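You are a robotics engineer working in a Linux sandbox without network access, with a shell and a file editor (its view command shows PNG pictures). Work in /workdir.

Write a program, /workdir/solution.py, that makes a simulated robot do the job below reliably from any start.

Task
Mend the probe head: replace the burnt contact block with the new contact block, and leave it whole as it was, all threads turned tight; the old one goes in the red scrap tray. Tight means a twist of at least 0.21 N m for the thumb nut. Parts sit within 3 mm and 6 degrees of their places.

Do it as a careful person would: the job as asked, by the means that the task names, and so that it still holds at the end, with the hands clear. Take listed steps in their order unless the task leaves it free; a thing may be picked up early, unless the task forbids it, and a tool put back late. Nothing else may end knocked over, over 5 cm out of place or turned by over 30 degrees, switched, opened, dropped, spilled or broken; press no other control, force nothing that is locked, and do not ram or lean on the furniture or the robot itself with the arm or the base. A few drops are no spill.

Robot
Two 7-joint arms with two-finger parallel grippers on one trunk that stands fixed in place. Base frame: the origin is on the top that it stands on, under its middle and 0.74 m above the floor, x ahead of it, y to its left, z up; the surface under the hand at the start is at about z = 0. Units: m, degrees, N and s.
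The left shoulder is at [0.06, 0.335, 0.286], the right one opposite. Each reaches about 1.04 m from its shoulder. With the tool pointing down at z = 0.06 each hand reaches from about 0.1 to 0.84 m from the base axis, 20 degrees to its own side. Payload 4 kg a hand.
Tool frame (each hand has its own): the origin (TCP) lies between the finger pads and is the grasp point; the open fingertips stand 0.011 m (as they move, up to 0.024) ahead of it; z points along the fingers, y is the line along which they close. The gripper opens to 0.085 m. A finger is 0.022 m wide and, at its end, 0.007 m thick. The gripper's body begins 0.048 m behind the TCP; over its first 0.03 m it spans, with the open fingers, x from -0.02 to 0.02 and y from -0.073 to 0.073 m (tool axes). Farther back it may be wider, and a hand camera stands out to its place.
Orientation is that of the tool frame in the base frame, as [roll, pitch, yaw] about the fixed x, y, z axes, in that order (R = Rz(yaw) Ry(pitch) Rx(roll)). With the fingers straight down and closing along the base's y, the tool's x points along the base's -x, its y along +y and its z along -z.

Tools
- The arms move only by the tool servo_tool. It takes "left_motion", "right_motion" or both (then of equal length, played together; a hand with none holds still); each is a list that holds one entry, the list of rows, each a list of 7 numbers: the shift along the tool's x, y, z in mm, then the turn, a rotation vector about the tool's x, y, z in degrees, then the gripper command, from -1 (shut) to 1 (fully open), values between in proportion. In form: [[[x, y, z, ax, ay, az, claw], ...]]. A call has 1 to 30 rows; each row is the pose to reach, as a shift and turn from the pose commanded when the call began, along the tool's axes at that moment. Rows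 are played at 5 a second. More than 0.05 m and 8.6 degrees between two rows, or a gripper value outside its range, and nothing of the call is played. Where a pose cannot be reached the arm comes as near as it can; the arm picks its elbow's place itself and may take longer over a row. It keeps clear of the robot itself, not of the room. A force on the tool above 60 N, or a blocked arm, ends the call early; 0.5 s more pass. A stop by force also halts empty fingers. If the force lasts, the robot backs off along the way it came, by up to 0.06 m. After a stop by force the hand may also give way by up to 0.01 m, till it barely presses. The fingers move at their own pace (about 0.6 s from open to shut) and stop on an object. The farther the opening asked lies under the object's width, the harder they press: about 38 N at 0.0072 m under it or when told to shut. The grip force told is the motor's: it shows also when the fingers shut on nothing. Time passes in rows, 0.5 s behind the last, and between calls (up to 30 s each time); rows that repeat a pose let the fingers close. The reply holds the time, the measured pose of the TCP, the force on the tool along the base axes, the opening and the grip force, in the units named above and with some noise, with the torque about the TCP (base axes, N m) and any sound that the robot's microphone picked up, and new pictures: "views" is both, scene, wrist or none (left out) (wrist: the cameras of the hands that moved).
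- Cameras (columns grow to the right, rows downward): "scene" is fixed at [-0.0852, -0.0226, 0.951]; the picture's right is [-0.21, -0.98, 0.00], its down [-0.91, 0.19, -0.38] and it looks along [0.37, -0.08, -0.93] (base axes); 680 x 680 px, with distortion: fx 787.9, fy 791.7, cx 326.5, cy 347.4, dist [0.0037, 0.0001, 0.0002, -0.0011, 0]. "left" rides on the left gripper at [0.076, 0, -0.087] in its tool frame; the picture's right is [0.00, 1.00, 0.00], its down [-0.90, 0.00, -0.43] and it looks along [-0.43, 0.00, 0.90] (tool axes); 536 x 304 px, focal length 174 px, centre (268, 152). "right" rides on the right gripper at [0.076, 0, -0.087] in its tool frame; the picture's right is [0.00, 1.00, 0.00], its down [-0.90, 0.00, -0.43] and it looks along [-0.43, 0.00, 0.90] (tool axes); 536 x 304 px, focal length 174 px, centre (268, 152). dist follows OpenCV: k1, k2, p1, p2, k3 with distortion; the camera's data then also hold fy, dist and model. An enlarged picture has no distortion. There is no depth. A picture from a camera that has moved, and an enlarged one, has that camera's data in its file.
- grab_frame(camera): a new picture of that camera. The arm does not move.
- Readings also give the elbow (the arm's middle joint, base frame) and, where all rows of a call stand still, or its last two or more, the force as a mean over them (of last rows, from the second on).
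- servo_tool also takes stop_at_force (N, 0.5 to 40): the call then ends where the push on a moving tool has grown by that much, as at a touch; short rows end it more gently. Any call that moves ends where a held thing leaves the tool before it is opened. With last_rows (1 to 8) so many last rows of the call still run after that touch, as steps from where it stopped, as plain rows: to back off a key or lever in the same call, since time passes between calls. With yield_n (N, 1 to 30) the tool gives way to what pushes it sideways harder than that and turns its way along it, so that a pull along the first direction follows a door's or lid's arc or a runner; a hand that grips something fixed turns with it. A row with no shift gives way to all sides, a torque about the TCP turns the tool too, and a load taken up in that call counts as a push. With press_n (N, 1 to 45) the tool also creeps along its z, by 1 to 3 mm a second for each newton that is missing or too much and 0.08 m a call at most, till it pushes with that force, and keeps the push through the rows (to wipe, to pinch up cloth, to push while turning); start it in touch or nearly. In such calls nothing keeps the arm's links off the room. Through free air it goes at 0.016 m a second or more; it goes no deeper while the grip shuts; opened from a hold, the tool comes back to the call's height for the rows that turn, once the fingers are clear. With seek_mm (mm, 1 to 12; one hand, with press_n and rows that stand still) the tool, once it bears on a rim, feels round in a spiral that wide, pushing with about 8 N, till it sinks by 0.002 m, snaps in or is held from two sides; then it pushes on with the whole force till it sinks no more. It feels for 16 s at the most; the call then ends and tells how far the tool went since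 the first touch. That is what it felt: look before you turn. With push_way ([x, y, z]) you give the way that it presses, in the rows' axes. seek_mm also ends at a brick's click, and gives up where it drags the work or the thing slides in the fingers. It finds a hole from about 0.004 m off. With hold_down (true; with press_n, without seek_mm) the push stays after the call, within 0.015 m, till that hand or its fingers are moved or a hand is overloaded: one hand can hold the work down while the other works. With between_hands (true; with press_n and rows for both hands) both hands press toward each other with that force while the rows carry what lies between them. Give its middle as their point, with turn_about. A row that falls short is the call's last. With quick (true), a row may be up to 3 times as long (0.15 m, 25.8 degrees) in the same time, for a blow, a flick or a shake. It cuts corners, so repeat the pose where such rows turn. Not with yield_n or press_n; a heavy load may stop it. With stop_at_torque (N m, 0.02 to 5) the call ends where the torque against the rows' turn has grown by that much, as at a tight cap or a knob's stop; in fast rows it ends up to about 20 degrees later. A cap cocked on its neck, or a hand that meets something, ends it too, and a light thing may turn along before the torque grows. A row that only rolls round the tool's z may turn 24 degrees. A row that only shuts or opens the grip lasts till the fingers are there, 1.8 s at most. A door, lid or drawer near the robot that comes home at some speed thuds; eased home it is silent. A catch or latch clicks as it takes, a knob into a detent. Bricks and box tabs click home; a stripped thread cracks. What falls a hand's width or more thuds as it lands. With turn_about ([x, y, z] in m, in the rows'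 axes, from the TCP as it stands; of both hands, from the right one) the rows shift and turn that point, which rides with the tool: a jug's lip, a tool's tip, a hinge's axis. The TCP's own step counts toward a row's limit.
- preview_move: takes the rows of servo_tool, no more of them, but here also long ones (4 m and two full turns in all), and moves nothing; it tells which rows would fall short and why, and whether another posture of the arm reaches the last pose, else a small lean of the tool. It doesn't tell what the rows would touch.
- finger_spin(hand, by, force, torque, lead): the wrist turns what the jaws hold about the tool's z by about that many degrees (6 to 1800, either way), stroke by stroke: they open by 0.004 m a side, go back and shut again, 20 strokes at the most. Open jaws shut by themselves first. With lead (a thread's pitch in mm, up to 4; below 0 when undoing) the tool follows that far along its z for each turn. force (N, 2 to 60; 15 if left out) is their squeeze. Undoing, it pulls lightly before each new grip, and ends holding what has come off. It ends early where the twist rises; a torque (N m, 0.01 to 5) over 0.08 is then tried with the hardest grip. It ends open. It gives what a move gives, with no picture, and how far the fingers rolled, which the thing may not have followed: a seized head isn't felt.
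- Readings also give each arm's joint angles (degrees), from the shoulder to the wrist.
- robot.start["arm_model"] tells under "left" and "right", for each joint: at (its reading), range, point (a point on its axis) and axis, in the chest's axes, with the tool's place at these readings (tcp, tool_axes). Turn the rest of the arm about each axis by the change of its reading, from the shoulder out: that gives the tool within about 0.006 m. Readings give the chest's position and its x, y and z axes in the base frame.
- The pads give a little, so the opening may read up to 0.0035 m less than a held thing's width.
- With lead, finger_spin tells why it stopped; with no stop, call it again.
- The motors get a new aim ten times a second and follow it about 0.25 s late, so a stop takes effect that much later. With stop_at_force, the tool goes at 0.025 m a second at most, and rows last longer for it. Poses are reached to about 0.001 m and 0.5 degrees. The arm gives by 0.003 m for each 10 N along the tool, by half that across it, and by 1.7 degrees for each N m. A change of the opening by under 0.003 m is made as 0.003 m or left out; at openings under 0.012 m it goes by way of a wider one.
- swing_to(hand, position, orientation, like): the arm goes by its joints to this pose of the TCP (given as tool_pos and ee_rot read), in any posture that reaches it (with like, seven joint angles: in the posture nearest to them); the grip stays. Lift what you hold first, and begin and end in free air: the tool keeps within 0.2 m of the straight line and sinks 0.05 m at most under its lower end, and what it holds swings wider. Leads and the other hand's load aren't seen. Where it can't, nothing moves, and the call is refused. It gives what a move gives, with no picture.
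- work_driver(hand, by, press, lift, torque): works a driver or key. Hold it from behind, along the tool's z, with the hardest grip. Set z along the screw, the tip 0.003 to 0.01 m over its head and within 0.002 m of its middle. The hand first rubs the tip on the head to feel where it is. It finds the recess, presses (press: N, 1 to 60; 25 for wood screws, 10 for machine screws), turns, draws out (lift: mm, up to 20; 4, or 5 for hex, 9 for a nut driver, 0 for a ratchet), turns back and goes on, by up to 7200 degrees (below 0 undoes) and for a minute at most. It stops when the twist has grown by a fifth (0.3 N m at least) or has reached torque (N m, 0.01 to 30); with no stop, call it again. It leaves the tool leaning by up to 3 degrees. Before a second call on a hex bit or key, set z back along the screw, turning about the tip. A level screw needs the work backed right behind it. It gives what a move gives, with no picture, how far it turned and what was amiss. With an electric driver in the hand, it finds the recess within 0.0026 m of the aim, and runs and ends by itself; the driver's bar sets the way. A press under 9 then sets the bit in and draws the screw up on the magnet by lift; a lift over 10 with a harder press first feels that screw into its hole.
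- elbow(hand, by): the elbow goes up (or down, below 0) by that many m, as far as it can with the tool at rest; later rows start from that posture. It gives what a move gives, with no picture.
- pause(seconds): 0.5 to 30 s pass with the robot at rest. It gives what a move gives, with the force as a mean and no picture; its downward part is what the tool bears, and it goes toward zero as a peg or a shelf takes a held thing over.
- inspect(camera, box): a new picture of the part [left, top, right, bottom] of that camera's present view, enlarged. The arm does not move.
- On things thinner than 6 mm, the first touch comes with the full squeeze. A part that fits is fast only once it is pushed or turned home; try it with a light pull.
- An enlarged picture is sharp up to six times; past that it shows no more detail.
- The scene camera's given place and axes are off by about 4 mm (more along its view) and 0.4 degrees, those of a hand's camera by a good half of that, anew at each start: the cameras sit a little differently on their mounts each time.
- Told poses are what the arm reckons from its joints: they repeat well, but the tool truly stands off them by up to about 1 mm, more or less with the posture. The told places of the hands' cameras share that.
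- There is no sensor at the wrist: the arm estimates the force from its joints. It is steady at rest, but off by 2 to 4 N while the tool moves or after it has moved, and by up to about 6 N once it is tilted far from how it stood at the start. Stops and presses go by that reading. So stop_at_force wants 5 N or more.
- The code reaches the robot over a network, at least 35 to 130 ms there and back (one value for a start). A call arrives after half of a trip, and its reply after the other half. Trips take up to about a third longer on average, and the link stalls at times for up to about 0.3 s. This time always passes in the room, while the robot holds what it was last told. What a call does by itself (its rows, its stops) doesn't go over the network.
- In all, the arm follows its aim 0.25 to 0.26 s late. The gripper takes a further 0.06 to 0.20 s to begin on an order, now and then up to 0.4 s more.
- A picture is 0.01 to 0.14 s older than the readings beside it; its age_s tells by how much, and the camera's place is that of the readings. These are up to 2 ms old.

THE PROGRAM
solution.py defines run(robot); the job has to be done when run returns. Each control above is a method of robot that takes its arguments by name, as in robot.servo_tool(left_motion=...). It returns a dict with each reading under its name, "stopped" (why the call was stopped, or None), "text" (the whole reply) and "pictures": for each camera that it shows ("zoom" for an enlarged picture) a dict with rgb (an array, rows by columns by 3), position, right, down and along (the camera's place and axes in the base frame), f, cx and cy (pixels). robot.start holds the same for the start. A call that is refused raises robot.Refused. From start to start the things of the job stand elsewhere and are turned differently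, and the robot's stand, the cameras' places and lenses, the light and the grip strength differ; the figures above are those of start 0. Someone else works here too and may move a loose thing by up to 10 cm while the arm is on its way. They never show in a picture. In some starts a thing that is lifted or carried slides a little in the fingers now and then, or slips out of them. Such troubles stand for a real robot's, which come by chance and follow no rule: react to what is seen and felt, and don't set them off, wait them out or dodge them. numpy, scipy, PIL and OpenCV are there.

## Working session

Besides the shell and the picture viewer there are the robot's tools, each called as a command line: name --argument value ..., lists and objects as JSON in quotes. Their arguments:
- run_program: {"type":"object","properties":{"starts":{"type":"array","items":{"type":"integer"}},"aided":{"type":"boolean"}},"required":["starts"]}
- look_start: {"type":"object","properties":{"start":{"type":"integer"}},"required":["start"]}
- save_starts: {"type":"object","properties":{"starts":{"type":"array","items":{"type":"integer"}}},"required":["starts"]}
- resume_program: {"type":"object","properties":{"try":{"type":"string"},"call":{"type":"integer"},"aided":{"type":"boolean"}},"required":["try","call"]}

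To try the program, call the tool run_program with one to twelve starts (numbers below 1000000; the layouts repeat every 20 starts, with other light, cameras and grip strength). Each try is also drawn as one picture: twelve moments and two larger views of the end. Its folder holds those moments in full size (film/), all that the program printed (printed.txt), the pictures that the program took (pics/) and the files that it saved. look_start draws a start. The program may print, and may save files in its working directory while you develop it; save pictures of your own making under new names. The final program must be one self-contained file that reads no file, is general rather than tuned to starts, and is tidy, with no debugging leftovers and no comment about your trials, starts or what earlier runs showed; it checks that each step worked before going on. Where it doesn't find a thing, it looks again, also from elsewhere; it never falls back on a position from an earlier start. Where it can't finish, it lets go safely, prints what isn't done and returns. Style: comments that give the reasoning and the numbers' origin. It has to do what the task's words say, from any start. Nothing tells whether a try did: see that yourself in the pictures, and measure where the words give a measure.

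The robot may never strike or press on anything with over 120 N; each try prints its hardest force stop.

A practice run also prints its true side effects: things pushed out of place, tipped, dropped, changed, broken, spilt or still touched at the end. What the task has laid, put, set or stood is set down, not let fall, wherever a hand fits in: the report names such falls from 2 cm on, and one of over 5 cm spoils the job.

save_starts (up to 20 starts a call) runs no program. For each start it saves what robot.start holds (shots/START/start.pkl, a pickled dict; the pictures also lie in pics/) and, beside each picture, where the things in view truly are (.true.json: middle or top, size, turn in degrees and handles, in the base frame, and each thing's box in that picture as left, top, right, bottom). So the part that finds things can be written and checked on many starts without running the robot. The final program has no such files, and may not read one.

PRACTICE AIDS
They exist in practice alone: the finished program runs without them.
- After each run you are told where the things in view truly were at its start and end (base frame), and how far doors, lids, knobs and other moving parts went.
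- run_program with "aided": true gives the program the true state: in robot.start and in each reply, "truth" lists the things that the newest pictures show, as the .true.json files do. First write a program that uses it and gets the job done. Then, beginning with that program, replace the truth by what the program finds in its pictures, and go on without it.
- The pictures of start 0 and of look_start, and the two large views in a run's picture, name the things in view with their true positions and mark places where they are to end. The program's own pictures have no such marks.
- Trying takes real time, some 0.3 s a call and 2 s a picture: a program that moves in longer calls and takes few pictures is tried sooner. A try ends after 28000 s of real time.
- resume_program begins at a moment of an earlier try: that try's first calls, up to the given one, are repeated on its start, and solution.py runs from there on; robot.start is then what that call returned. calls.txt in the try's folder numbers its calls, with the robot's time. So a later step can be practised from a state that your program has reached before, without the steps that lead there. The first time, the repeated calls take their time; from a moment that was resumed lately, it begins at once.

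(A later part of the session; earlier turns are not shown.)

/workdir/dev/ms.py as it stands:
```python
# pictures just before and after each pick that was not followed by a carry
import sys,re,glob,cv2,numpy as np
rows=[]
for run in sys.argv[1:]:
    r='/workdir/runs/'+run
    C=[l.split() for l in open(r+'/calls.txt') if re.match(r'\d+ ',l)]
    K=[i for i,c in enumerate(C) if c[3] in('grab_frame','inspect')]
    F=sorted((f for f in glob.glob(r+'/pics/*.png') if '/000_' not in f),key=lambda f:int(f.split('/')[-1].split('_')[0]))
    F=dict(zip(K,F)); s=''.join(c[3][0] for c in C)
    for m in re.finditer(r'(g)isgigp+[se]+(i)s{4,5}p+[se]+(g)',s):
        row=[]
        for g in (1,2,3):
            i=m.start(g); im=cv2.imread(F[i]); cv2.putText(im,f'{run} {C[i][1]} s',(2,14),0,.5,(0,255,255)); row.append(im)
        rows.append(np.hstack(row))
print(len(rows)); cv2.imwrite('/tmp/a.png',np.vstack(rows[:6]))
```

View /tmp/a.png

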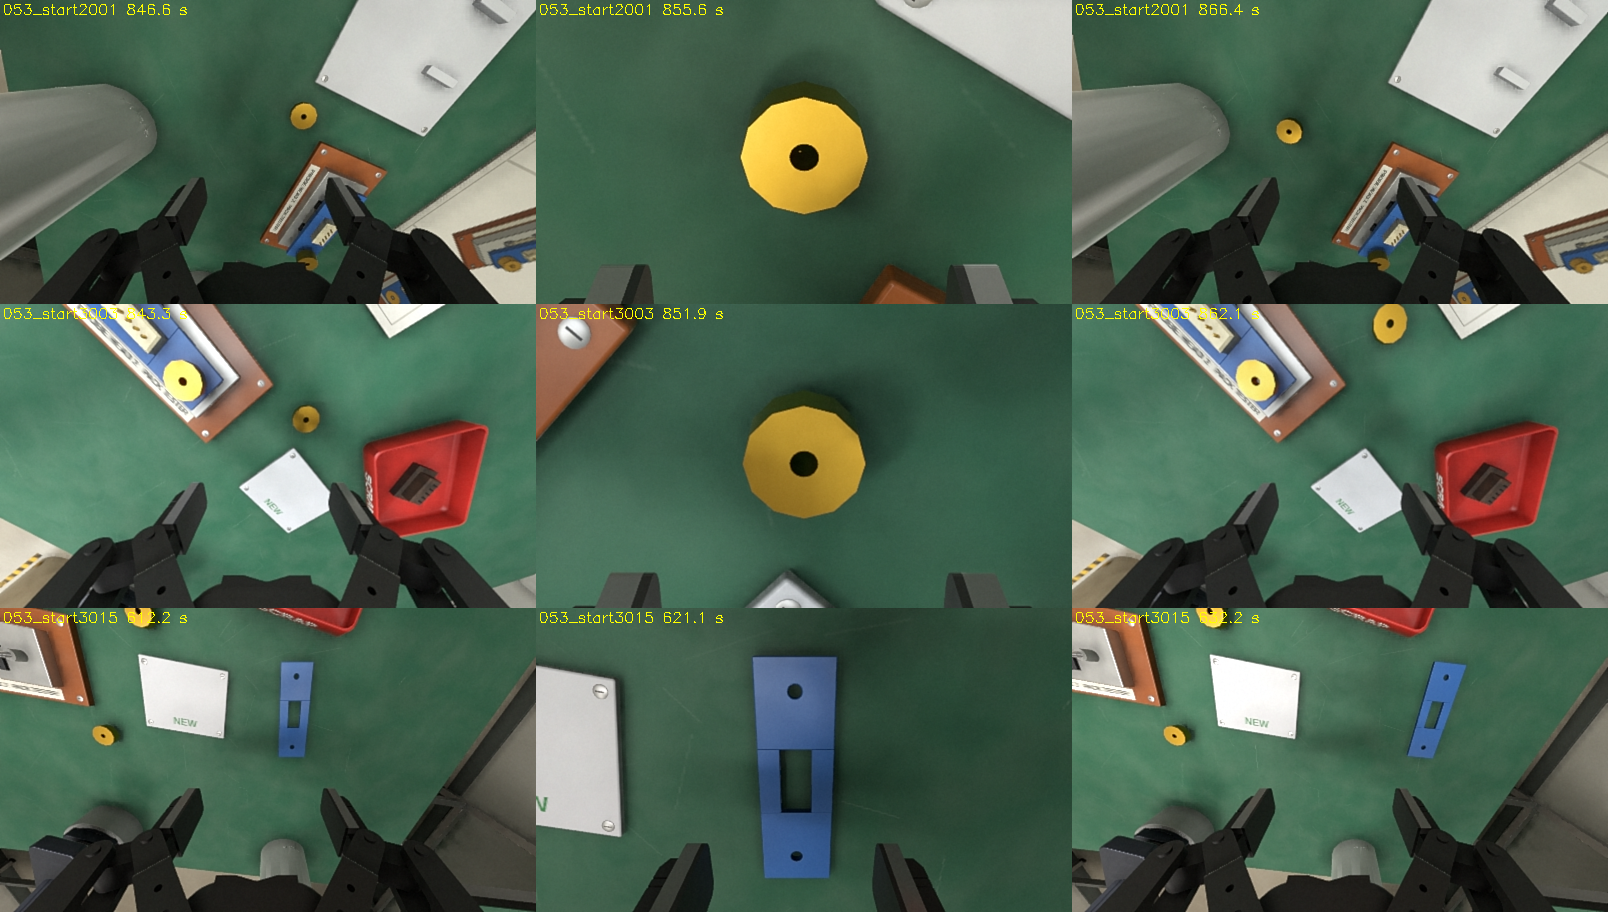

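run_program --starts '[3001,3005,3006,3007,3008,3009,3011,3013,3016,3017,3021,3031]'

```text
start 3001: the simulator could not run this start; take another

start 3005: the program ran to its end; ended at 1184 s after 694 calls; force stops 0; side effects: none; picture: runs/054_start3005/film.png
truly, at the start (base frame, m): new contact block middle [0.219, -0.007, 0.017], turned 112.0 degrees; clamp plate middle [0.349, 0.056, 0.039], turned -100.0 degrees; thumb nut middle [0.357, 0.104, 0.05], turned -100.0 degrees; thumb nut middle [0.341, 0.009, 0.05], turned -100.0 degrees; burnt contact block middle [0.349, 0.056, 0.04], turned -100.0 degrees; red scrap tray top [0.44, -0.291, 0.004], turned -69.0 degrees; leaflet middle [0.59, 0.127, 0.133], turned -83.0 degrees; red scrap tray middle [0.44, -0.291, 0.015], turned -69.0 degrees
truly, at the end (base frame, m): new contact block middle [0.349, 0.057, 0.04], turned 80.0 degrees; clamp plate middle [0.348, 0.056, 0.039], turned -100.0 degrees; thumb nut middle [0.357, 0.104, 0.05], turned 139.0 degrees; thumb nut middle [0.341, 0.009, 0.05], turned -35.0 degrees; burnt contact block middle [0.439, -0.29, 0.021], turned -173.0 degrees; red scrap tray top [0.44, -0.291, 0.004], turned -69.0 degrees; red scrap tray middle [0.44, -0.291, 0.015], turned -69.0 degrees
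Done: find the probe head
Done: find the new block
Done: take off the first thumb nut
Done: take off the second thumb nut
Done: take off the clamp plate
Done: put the burnt block in the tray
Done: fit the new block
Done: fit the clamp plate
Done: screw on the first thumb nut
Done: screw on the second thumb nut
Done: turn both nuts tight
Done: check the result

start 3006: the program ran to its end; ended at 1187 s after 712 calls; force stops 0; side effects: none; picture: runs/054_start3006/film.png
truly, at the start (base frame, m): new contact block middle [0.26, -0.115, 0.023], turned -73.0 degrees; clamp plate middle [0.28, 0.146, 0.039], turned -87.0 degrees; thumb nut middle [0.278, 0.194, 0.05], turned -87.0 degrees; thumb nut middle [0.283, 0.098, 0.05], turned -87.0 degrees; burnt contact block middle [0.28, 0.146, 0.04], turned -87.0 degrees; red scrap tray top [0.492, -0.157, 0.004], turned -68.0 degrees; leaflet middle [0.465, 0.227, 0.133], turned -93.0 degrees; red scrap tray middle [0.492, -0.157, 0.015], turned -68.0 degrees
truly, at the end (base frame, m): new contact block middle [0.28, 0.146, 0.04], turned -87.0 degrees; clamp plate middle [0.281, 0.146, 0.039], turned -87.0 degrees; thumb nut middle [0.278, 0.194, 0.05], turned 117.0 degrees; thumb nut middle [0.283, 0.098, 0.05], turned -175.0 degrees; burnt contact block middle [0.492, -0.157, 0.021], turned -158.0 degrees; red scrap tray top [0.492, -0.157, 0.004], turned -68.0 degrees; red scrap tray middle [0.492, -0.157, 0.015], turned -68.0 degrees; leaflet middle [0.465, 0.227, 0.133], turned -93.0 degrees
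Done: find the probe head
Done: find the new block
Done: take off the first thumb nut
Done: take off the second thumb nut
Done: take off the clamp plate
Done: put the burnt block in the tray
Done: fit the new block
Done: fit the clamp plate
Done: screw on the first thumb nut
Done: screw on the second thumb nut
Done: turn both nuts tight
Done: check the result

start 3007: the program ran to its end; ended at 1215 s after 679 calls; force stops 0; side effects: none; picture: runs/054_start3007/film.png
truly, at the start (base frame, m): new contact block middle [0.194, -0.056, 0.017], turned -171.0 degrees; clamp plate middle [0.256, 0.185, 0.039], turned -78.0 degrees; thumb nut middle [0.247, 0.232, 0.05], turned -78.0 degrees; thumb nut middle [0.266, 0.138, 0.05], turned -78.0 degrees; burnt contact block middle [0.256, 0.185, 0.04], turned -78.0 degrees; red scrap tray top [0.339, -0.178, 0.004], turned -53.0 degrees; leaflet middle [0.474, 0.27, 0.133], turned -67.0 degrees; red scrap tray middle [0.339, -0.178, 0.015], turned -53.0 degrees
truly, at the end (base frame, m): new contact block middle [0.256, 0.185, 0.04], turned -78.0 degrees; clamp plate middle [0.255, 0.185, 0.039], turned -79.0 degrees; thumb nut middle [0.247, 0.232, 0.05], turned -116.0 degrees; thumb nut middle [0.266, 0.138, 0.05], turned -127.0 degrees; burnt contact block middle [0.339, -0.178, 0.021], turned -150.0 degrees; red scrap tray top [0.339, -0.178, 0.004], turned -53.0 degrees; red scrap tray middle [0.339, -0.178, 0.015], turned -53.0 degrees
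Done: find the probe head
Done: find the new block
Done: take off the first thumb nut
Done: take off the second thumb nut
Done: take off the clamp plate
Done: put the burnt block in the tray
Done: fit the new block
Done: fit the clamp plate
Done: screw on the first thumb nut
Done: screw on the second thumb nut
Done: turn both nuts tight
Done: check the result

start 3008: the program ran to its end; ended at 1167 s after 643 calls; force stops 0; side effects: none; picture: runs/054_start3008/film.png
truly, at the start (base frame, m): new contact block middle [0.354, 0.203, 0.017], turned 43.0 degrees; clamp plate middle [0.447, 0.076, 0.039], turned -167.0 degrees; thumb nut middle [0.494, 0.087, 0.05], turned -167.0 degrees; thumb nut middle [0.4, 0.065, 0.05], turned -167.0 degrees; burnt contact block middle [0.447, 0.076, 0.04], turned -167.0 degrees; red scrap tray top [0.237, -0.184, 0.004], turned 160.0 degrees; leaflet middle [0.6, -0.19, 0.133], turned -170.0 degrees; red scrap tray middle [0.237, -0.184, 0.015], turned 160.0 degrees
truly, at the end (base frame, m): new contact block middle [0.447, 0.076, 0.04], turned 13.0 degrees; clamp plate middle [0.447, 0.077, 0.039], turned -167.0 degrees; thumb nut middle [0.494, 0.087, 0.05], turned 55.0 degrees; thumb nut middle [0.4, 0.065, 0.05], turned 125.0 degrees; burnt contact block middle [0.237, -0.183, 0.021], turned 109.0 degrees; red scrap tray top [0.237, -0.184, 0.004], turned 160.0 degrees; red scrap tray middle [0.237, -0.184, 0.015], turned 160.0 degrees; leaflet middle [0.6, -0.19, 0.133], turned -170.0 degrees
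Done: find the probe head
Done: find the new block
Done: take off the first thumb nut
Done: take off the second thumb nut
Done: take off the clamp plate
Done: put the burnt block in the tray
Done: fit the new block
Done: fit the clamp plate
Done: screw on the first thumb nut
Done: screw on the second thumb nut
Done: turn both nuts tight
Done: check the result

start 3009: the program ran to its end; ended at 1370 s after 803 calls; force stops 0; side effects: none; picture: runs/054_start3009/film.png
truly, at the start (base frame, m): new contact block middle [0.188, -0.11, 0.017], turned -19.0 degrees; clamp plate middle [0.237, 0.203, 0.039], turned -75.0 degrees; thumb nut middle [0.224, 0.249, 0.05], turned -75.0 degrees; thumb nut middle [0.249, 0.156, 0.05], turned -75.0 degrees; burnt contact block middle [0.237, 0.203, 0.04], turned -75.0 degrees; red scrap tray top [0.462, -0.069, 0.004], turned -103.0 degrees; leaflet middle [0.473, 0.354, 0.133], turned -79.0 degrees; red scrap tray middle [0.462, -0.069, 0.015], turned -103.0 degrees
truly, at the end (base frame, m): new contact block middle [0.237, 0.203, 0.04], turned 105.0 degrees; clamp plate middle [0.237, 0.203, 0.039], turned -75.0 degrees; thumb nut middle [0.224, 0.249, 0.05], turned -130.0 degrees; thumb nut middle [0.249, 0.156, 0.05], turned -162.0 degrees; burnt contact block middle [0.462, -0.069, 0.021], turned -147.0 degrees; red scrap tray top [0.462, -0.069, 0.004], turned -103.0 degrees; red scrap tray middle [0.462, -0.069, 0.015], turned -103.0 degrees
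Done: find the probe head
Done: find the new block
Done: take off the first thumb nut
Done: take off the second thumb nut
Done: take off the clamp plate
Done: put the burnt block in the tray
  stopped in row 4 (right hand): the held thing left the tool; the commanded pose is now the measured one
  the jaws missed the new block
  stopped in row 10 (right hand): the held thing left the tool; the commanded pose is now the measured one
  stopped in row 10 (right hand): the held thing left the tool; the commanded pose is now the measured one
Done: fit the new block
Done: fit the clamp plate
Done: screw on the first thumb nut
Done: screw on the second thumb nut
Done: turn both nuts tight
Done: check the result

start 3011: the program ran to its end; ended at 1150 s after 646 calls; force stops 0; side effects: none; picture: runs/054_start3011/film.png
truly, at the start (base frame, m): new contact block middle [0.107, 0.159, 0.017], turned 172.0 degrees; clamp plate middle [0.362, 0.124, 0.039], turned -150.0 degrees; thumb nut middle [0.404, 0.148, 0.05], turned -150.0 degrees; thumb nut middle [0.321, 0.1, 0.05], turned -150.0 degrees; burnt contact block middle [0.362, 0.124, 0.04], turned -150.0 degrees; red scrap tray top [0.172, -0.13, 0.004], turned 171.0 degrees; leaflet middle [0.545, -0.056, 0.133], turned -165.0 degrees; red scrap tray middle [0.172, -0.13, 0.015], turned 171.0 degrees
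truly, at the end (base frame, m): new contact block middle [0.362, 0.124, 0.04], turned 30.0 degrees; clamp plate middle [0.362, 0.125, 0.039], turned -150.0 degrees; thumb nut middle [0.404, 0.148, 0.05], turned 77.0 degrees; thumb nut middle [0.321, 0.1, 0.05], turned 138.0 degrees; burnt contact block middle [0.173, -0.13, 0.021], turned -119.0 degrees; red scrap tray top [0.172, -0.13, 0.004], turned 171.0 degrees; red scrap tray middle [0.172, -0.13, 0.015], turned 171.0 degrees; leaflet middle [0.545, -0.056, 0.133], turned -165.0 degrees
Done: find the probe head
Done: find the new block
Done: take off the first thumb nut
Done: take off the second thumb nut
Done: take off the clamp plate
Done: put the burnt block in the tray
Done: fit the new block
Done: fit the clamp plate
Done: screw on the first thumb nut
Done: screw on the second thumb nut
Done: turn both nuts tight
Done: check the result

start 3013: the program ran to its end; ended at 1283 s after 733 calls; force stops 0; side effects: none; picture: runs/054_start3013/film.png
truly, at the start (base frame, m): new contact block middle [0.151, -0.218, 0.017], turned 91.0 degrees; clamp plate middle [0.311, 0.024, 0.039], turned -103.0 degrees; thumb nut middle [0.322, 0.071, 0.05], turned -103.0 degrees; thumb nut middle [0.3, -0.023, 0.05], turned -103.0 degrees; burnt contact block middle [0.311, 0.024, 0.04], turned -103.0 degrees; red scrap tray top [0.358, -0.305, 0.004], turned -103.0 degrees; red scrap tray middle [0.358, -0.305, 0.015], turned -103.0 degrees; leaflet middle [0.601, -0.106, 0.133], turned -107.0 degrees
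truly, at the end (base frame, m): new contact block middle [0.311, 0.024, 0.04], turned 77.0 degrees; clamp plate middle [0.31, 0.024, 0.039], turned -103.0 degrees; thumb nut middle [0.322, 0.071, 0.05], turned 61.0 degrees; thumb nut middle [0.3, -0.023, 0.05], turned 91.0 degrees; burnt contact block middle [0.363, -0.28, 0.021], turned -64.0 degrees; red scrap tray top [0.358, -0.305, 0.004], turned -103.0 degrees; red scrap tray middle [0.358, -0.305, 0.015], turned -103.0 degrees; leaflet middle [0.601, -0.106, 0.133], turned -107.0 degrees
Done: find the probe head
Done: find the new block
Done: take off the first thumb nut
Done: take off the second thumb nut
Done: take off the clamp plate
Done: put the burnt block in the tray
Done: fit the new block
Done: fit the clamp plate
  the jaws missed the first thumb nut
Done: screw on the first thumb nut
Done: screw on the second thumb nut
Done: turn both nuts tight
Done: check the result

start 3016: the program ran to its end; ended at 1201 s after 703 calls; force stops 0; side effects: none; picture: runs/054_start3016/film.png
truly, at the start (base frame, m): new contact block middle [0.307, 0.078, 0.023], turned -166.0 degrees; clamp plate middle [0.437, 0.182, 0.039], turned -146.0 degrees; thumb nut middle [0.477, 0.209, 0.05], turned -146.0 degrees; thumb nut middle [0.397, 0.155, 0.05], turned -146.0 degrees; burnt contact block middle [0.437, 0.182, 0.04], turned -146.0 degrees; red scrap tray top [0.255, -0.117, 0.004], turned -158.0 degrees; leaflet middle [0.597, 0.044, 0.133], turned -139.0 degrees; red scrap tray middle [0.255, -0.117, 0.015], turned -158.0 degrees
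truly, at the end (base frame, m): new contact block middle [0.437, 0.182, 0.04], turned -146.0 degrees; clamp plate middle [0.436, 0.183, 0.039], turned -146.0 degrees; thumb nut middle [0.477, 0.209, 0.05], turned 112.0 degrees; thumb nut middle [0.397, 0.155, 0.05], turned 146.0 degrees; burnt contact block middle [0.255, -0.118, 0.021], turned 113.0 degrees; red scrap tray top [0.255, -0.117, 0.004], turned -158.0 degrees; red scrap tray middle [0.255, -0.117, 0.015], turned -158.0 degrees; leaflet middle [0.597, 0.044, 0.133], turned -139.0 degrees
Done: find the probe head
Done: find the new block
Done: take off the first thumb nut
Done: take off the second thumb nut
Done: take off the clamp plate
Done: put the burnt block in the tray
Done: fit the new block
Done: fit the clamp plate
Done: screw on the first thumb nut
Done: screw on the second thumb nut
Done: turn both nuts tight
Done: check the result

start 3017: the program ran to its end; ended at 1121 s after 637 calls; force stops 0; side effects: none; picture: runs/054_start3017/film.png
truly, at the start (base frame, m): new contact block middle [0.57, -0.108, 0.023], turned 28.0 degrees; clamp plate middle [0.365, -0.051, 0.039], turned -11.0 degrees; thumb nut middle [0.318, -0.042, 0.05], turned -11.0 degrees; thumb nut middle [0.412, -0.06, 0.05], turned -11.0 degrees; burnt contact block middle [0.365, -0.051, 0.04], turned -11.0 degrees; red scrap tray top [0.705, 0.064, 0.004], turned -40.0 degrees; leaflet middle [0.371, 0.169, 0.133], turned -27.0 degrees; red scrap tray middle [0.705, 0.064, 0.015], turned -40.0 degrees
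truly, at the end (base frame, m): new contact block middle [0.365, -0.051, 0.04], turned -11.0 degrees; clamp plate middle [0.364, -0.051, 0.039], turned -11.0 degrees; thumb nut middle [0.318, -0.042, 0.05], turned -151.0 degrees; thumb nut middle [0.412, -0.06, 0.05], turned -53.0 degrees; burnt contact block middle [0.697, 0.055, 0.021], turned -24.0 degrees; red scrap tray top [0.705, 0.064, 0.004], turned -40.0 degrees; red scrap tray middle [0.705, 0.064, 0.015], turned -40.0 degrees; leaflet middle [0.371, 0.169, 0.133], turned -27.0 degrees
Done: find the probe head
Done: find the new block
Done: take off the first thumb nut
Done: take off the second thumb nut
Done: take off the clamp plate
Done: put the burnt block in the tray
Done: fit the new block
Done: fit the clamp plate
Done: screw on the first thumb nut
Done: screw on the second thumb nut
Done: turn both nuts tight
Done: check the result

start 3021: the program ran to its end; ended at 1238 s after 728 calls; force stops 0; side effects: none; picture: runs/054_start3021/film.png
truly, at the start (base frame, m): new contact block middle [0.147, 0.005, 0.023], turned 145.0 degrees; clamp plate middle [0.256, 0.131, 0.039], turned -133.0 degrees; thumb nut middle [0.289, 0.167, 0.05], turned -133.0 degrees; thumb nut middle [0.224, 0.096, 0.05], turned -133.0 degrees; burnt contact block middle [0.256, 0.131, 0.04], turned -133.0 degrees; red scrap tray top [0.176, -0.15, 0.004], turned -161.0 degrees; leaflet middle [0.498, 0.024, 0.133], turned -144.0 degrees; red scrap tray middle [0.176, -0.15, 0.015], turned -161.0 degrees
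truly, at the end (base frame, m): new contact block middle [0.256, 0.131, 0.04], turned 47.0 degrees; clamp plate middle [0.256, 0.132, 0.039], turned -133.0 degrees; thumb nut middle [0.289, 0.167, 0.05], turned -28.0 degrees; thumb nut middle [0.224, 0.096, 0.05], turned 28.0 degrees; burnt contact block middle [0.177, -0.15, 0.021], turned -122.0 degrees; red scrap tray top [0.176, -0.15, 0.004], turned -161.0 degrees; red scrap tray middle [0.176, -0.15, 0.015], turned -161.0 degrees; leaflet middle [0.498, 0.024, 0.133], turned -144.0 degrees
Done: find the probe head
Done: find the new block
Done: take off the first thumb nut
  stopped in row 8 (right hand): the held thing left the tool; the commanded pose is now the measured one
Done: take off the second thumb nut
Done: take off the clamp plate
Done: put the burnt block in the tray
Done: fit the new block
Done: fit the clamp plate
Done: screw on the first thumb nut
Done: screw on the second thumb nut
Done: turn both nuts tight
Done: check the result

start 3031: the program ran to its end; ended at 1160 s after 662 calls; force stops 0; side effects: none; picture: runs/054_start3031/film.png
truly, at the start (base frame, m): new contact block middle [0.107, 0.159, 0.017], turned 172.0 degrees; clamp plate middle [0.362, 0.124, 0.039], turned -150.0 degrees; thumb nut middle [0.404, 0.148, 0.05], turned -150.0 degrees; thumb nut middle [0.321, 0.1, 0.05], turned -150.0 degrees; burnt contact block middle [0.362, 0.124, 0.04], turned -150.0 degrees; red scrap tray top [0.172, -0.13, 0.004], turned 171.0 degrees; leaflet middle [0.545, -0.056, 0.133], turned -165.0 degrees; red scrap tray middle [0.172, -0.13, 0.015], turned 171.0 degrees
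truly, at the end (base frame, m): new contact block middle [0.362, 0.124, 0.04], turned 30.0 degrees; clamp plate middle [0.362, 0.123, 0.039], turned -150.0 degrees; thumb nut middle [0.404, 0.148, 0.05], turned 137.0 degrees; thumb nut middle [0.321, 0.1, 0.05], turned -145.0 degrees; burnt contact block middle [0.172, -0.131, 0.021], turned -117.0 degrees; red scrap tray top [0.172, -0.13, 0.004], turned 171.0 degrees; red scrap tray middle [0.172, -0.13, 0.015], turned 171.0 degrees; leaflet middle [0.545, -0.056, 0.133], turned -165.0 degrees
Done: find the probe head
Done: find the new block
Done: take off the first thumb nut
Done: take off the second thumb nut
Done: take off the clamp plate
Done: put the burnt block in the tray
Done: fit the new block
Done: fit the clamp plate
Done: screw on the first thumb nut
Done: screw on the second thumb nut
Done: turn both nuts tight
Done: check the result
```

```bash
cd /workdir && ls -la runs/054_start3001 2>&1 | head; cmp solution.py runs/054_start3009/solution.py && echo same; grep -nE "open\(|pickle|truth|imwrite|imread|start [0-9]|trial" solution.py; cd dev && cp p1.py p1_v7.py && cp p2.py p2_v7.py && python ms.py 054_start3009 054_start3013
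```

```text
ls: cannot access 'runs/054_start3001': No such file or directory
same
3
```

View /tmp/a.png

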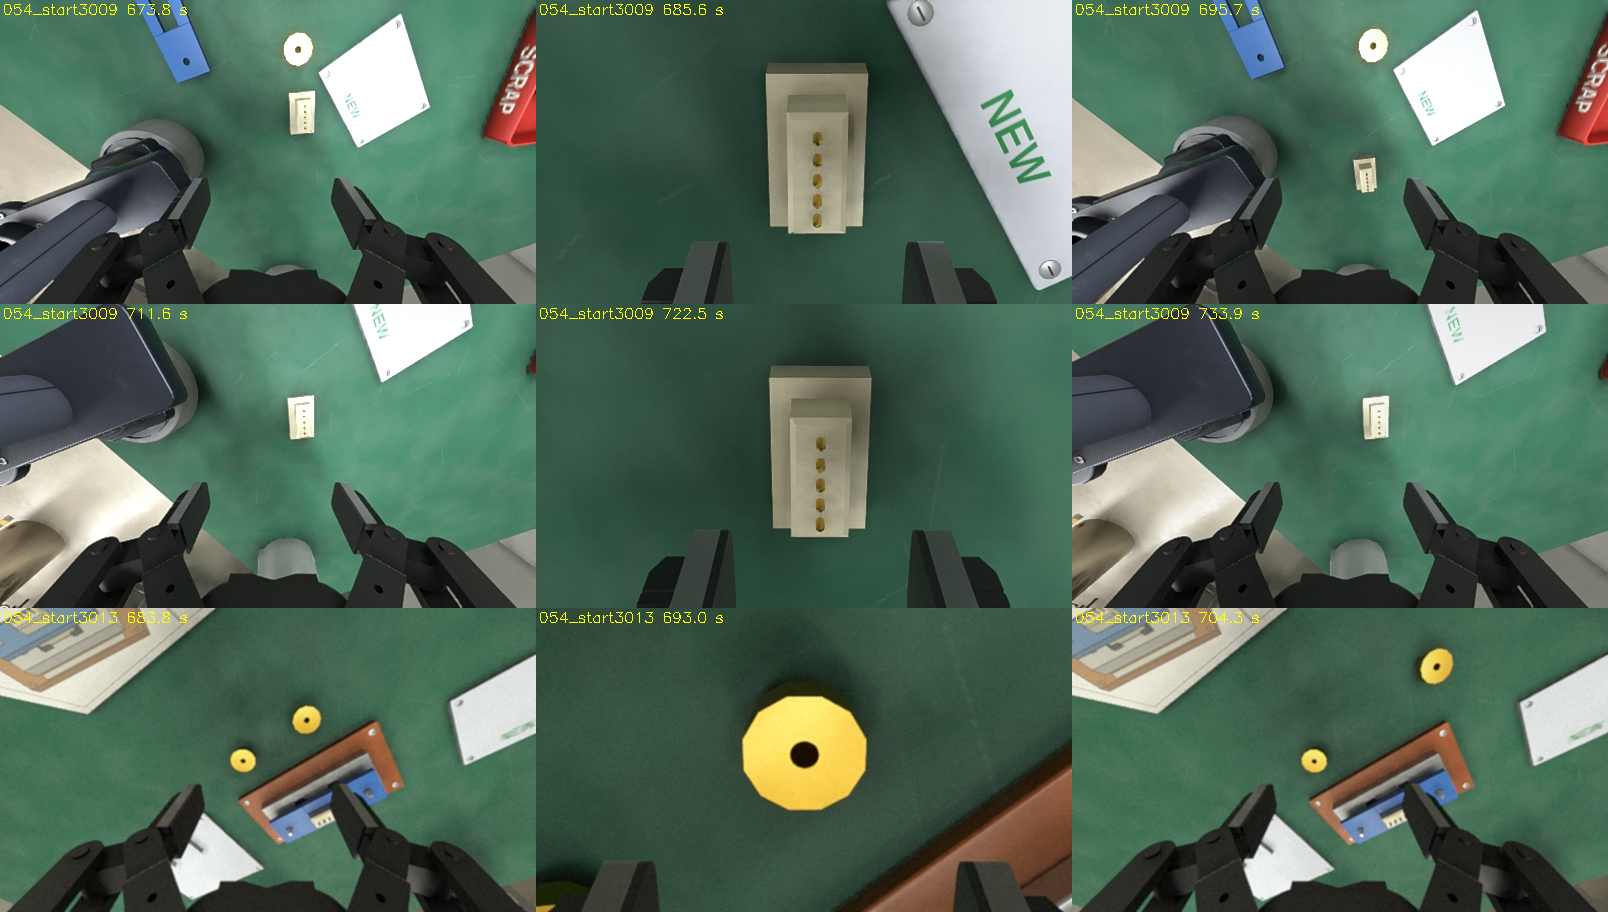

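View /workdir/runs/054_start3009/film.png

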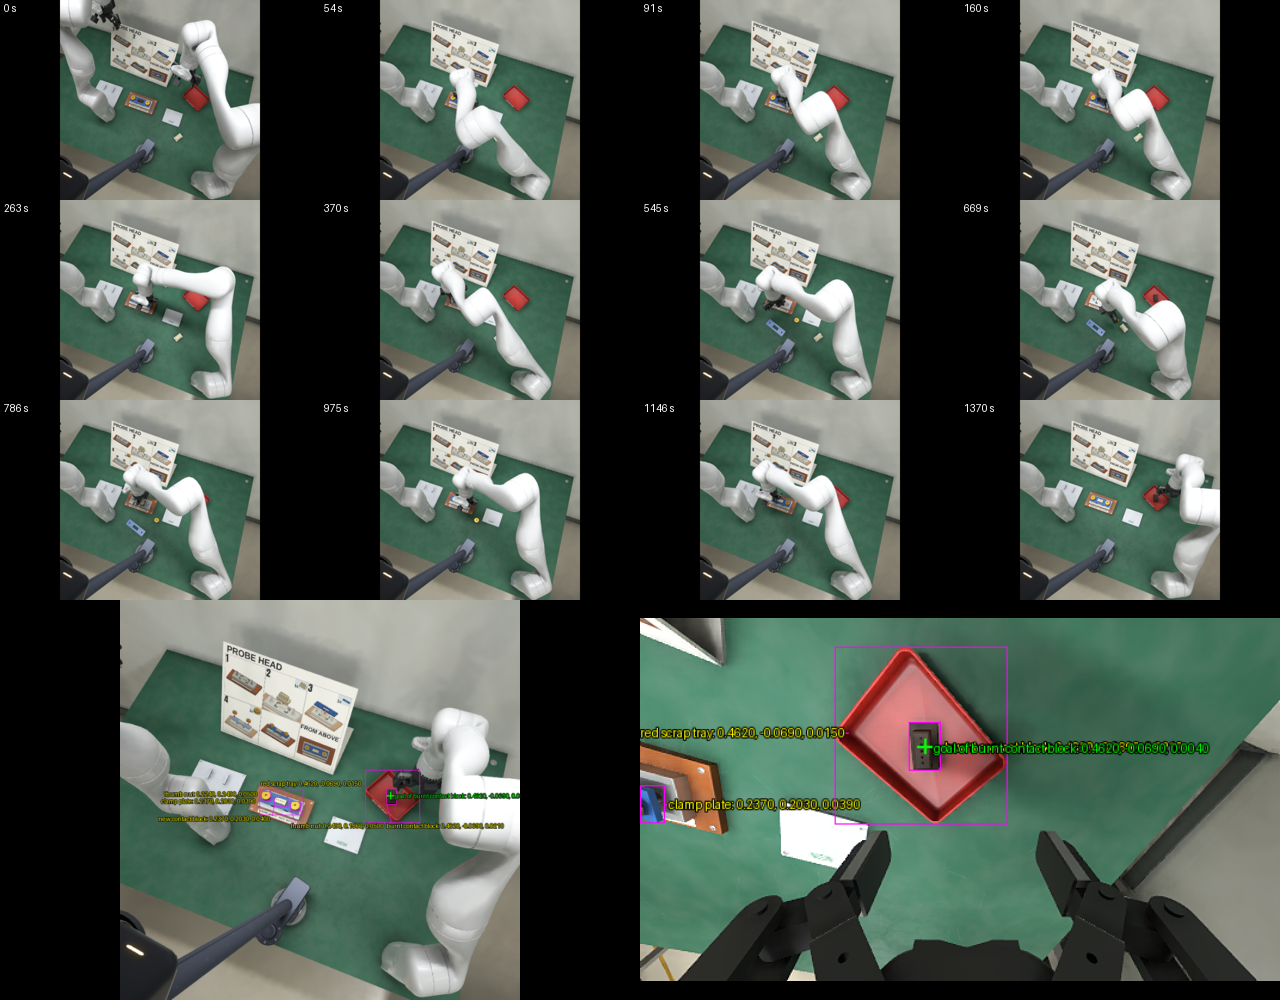

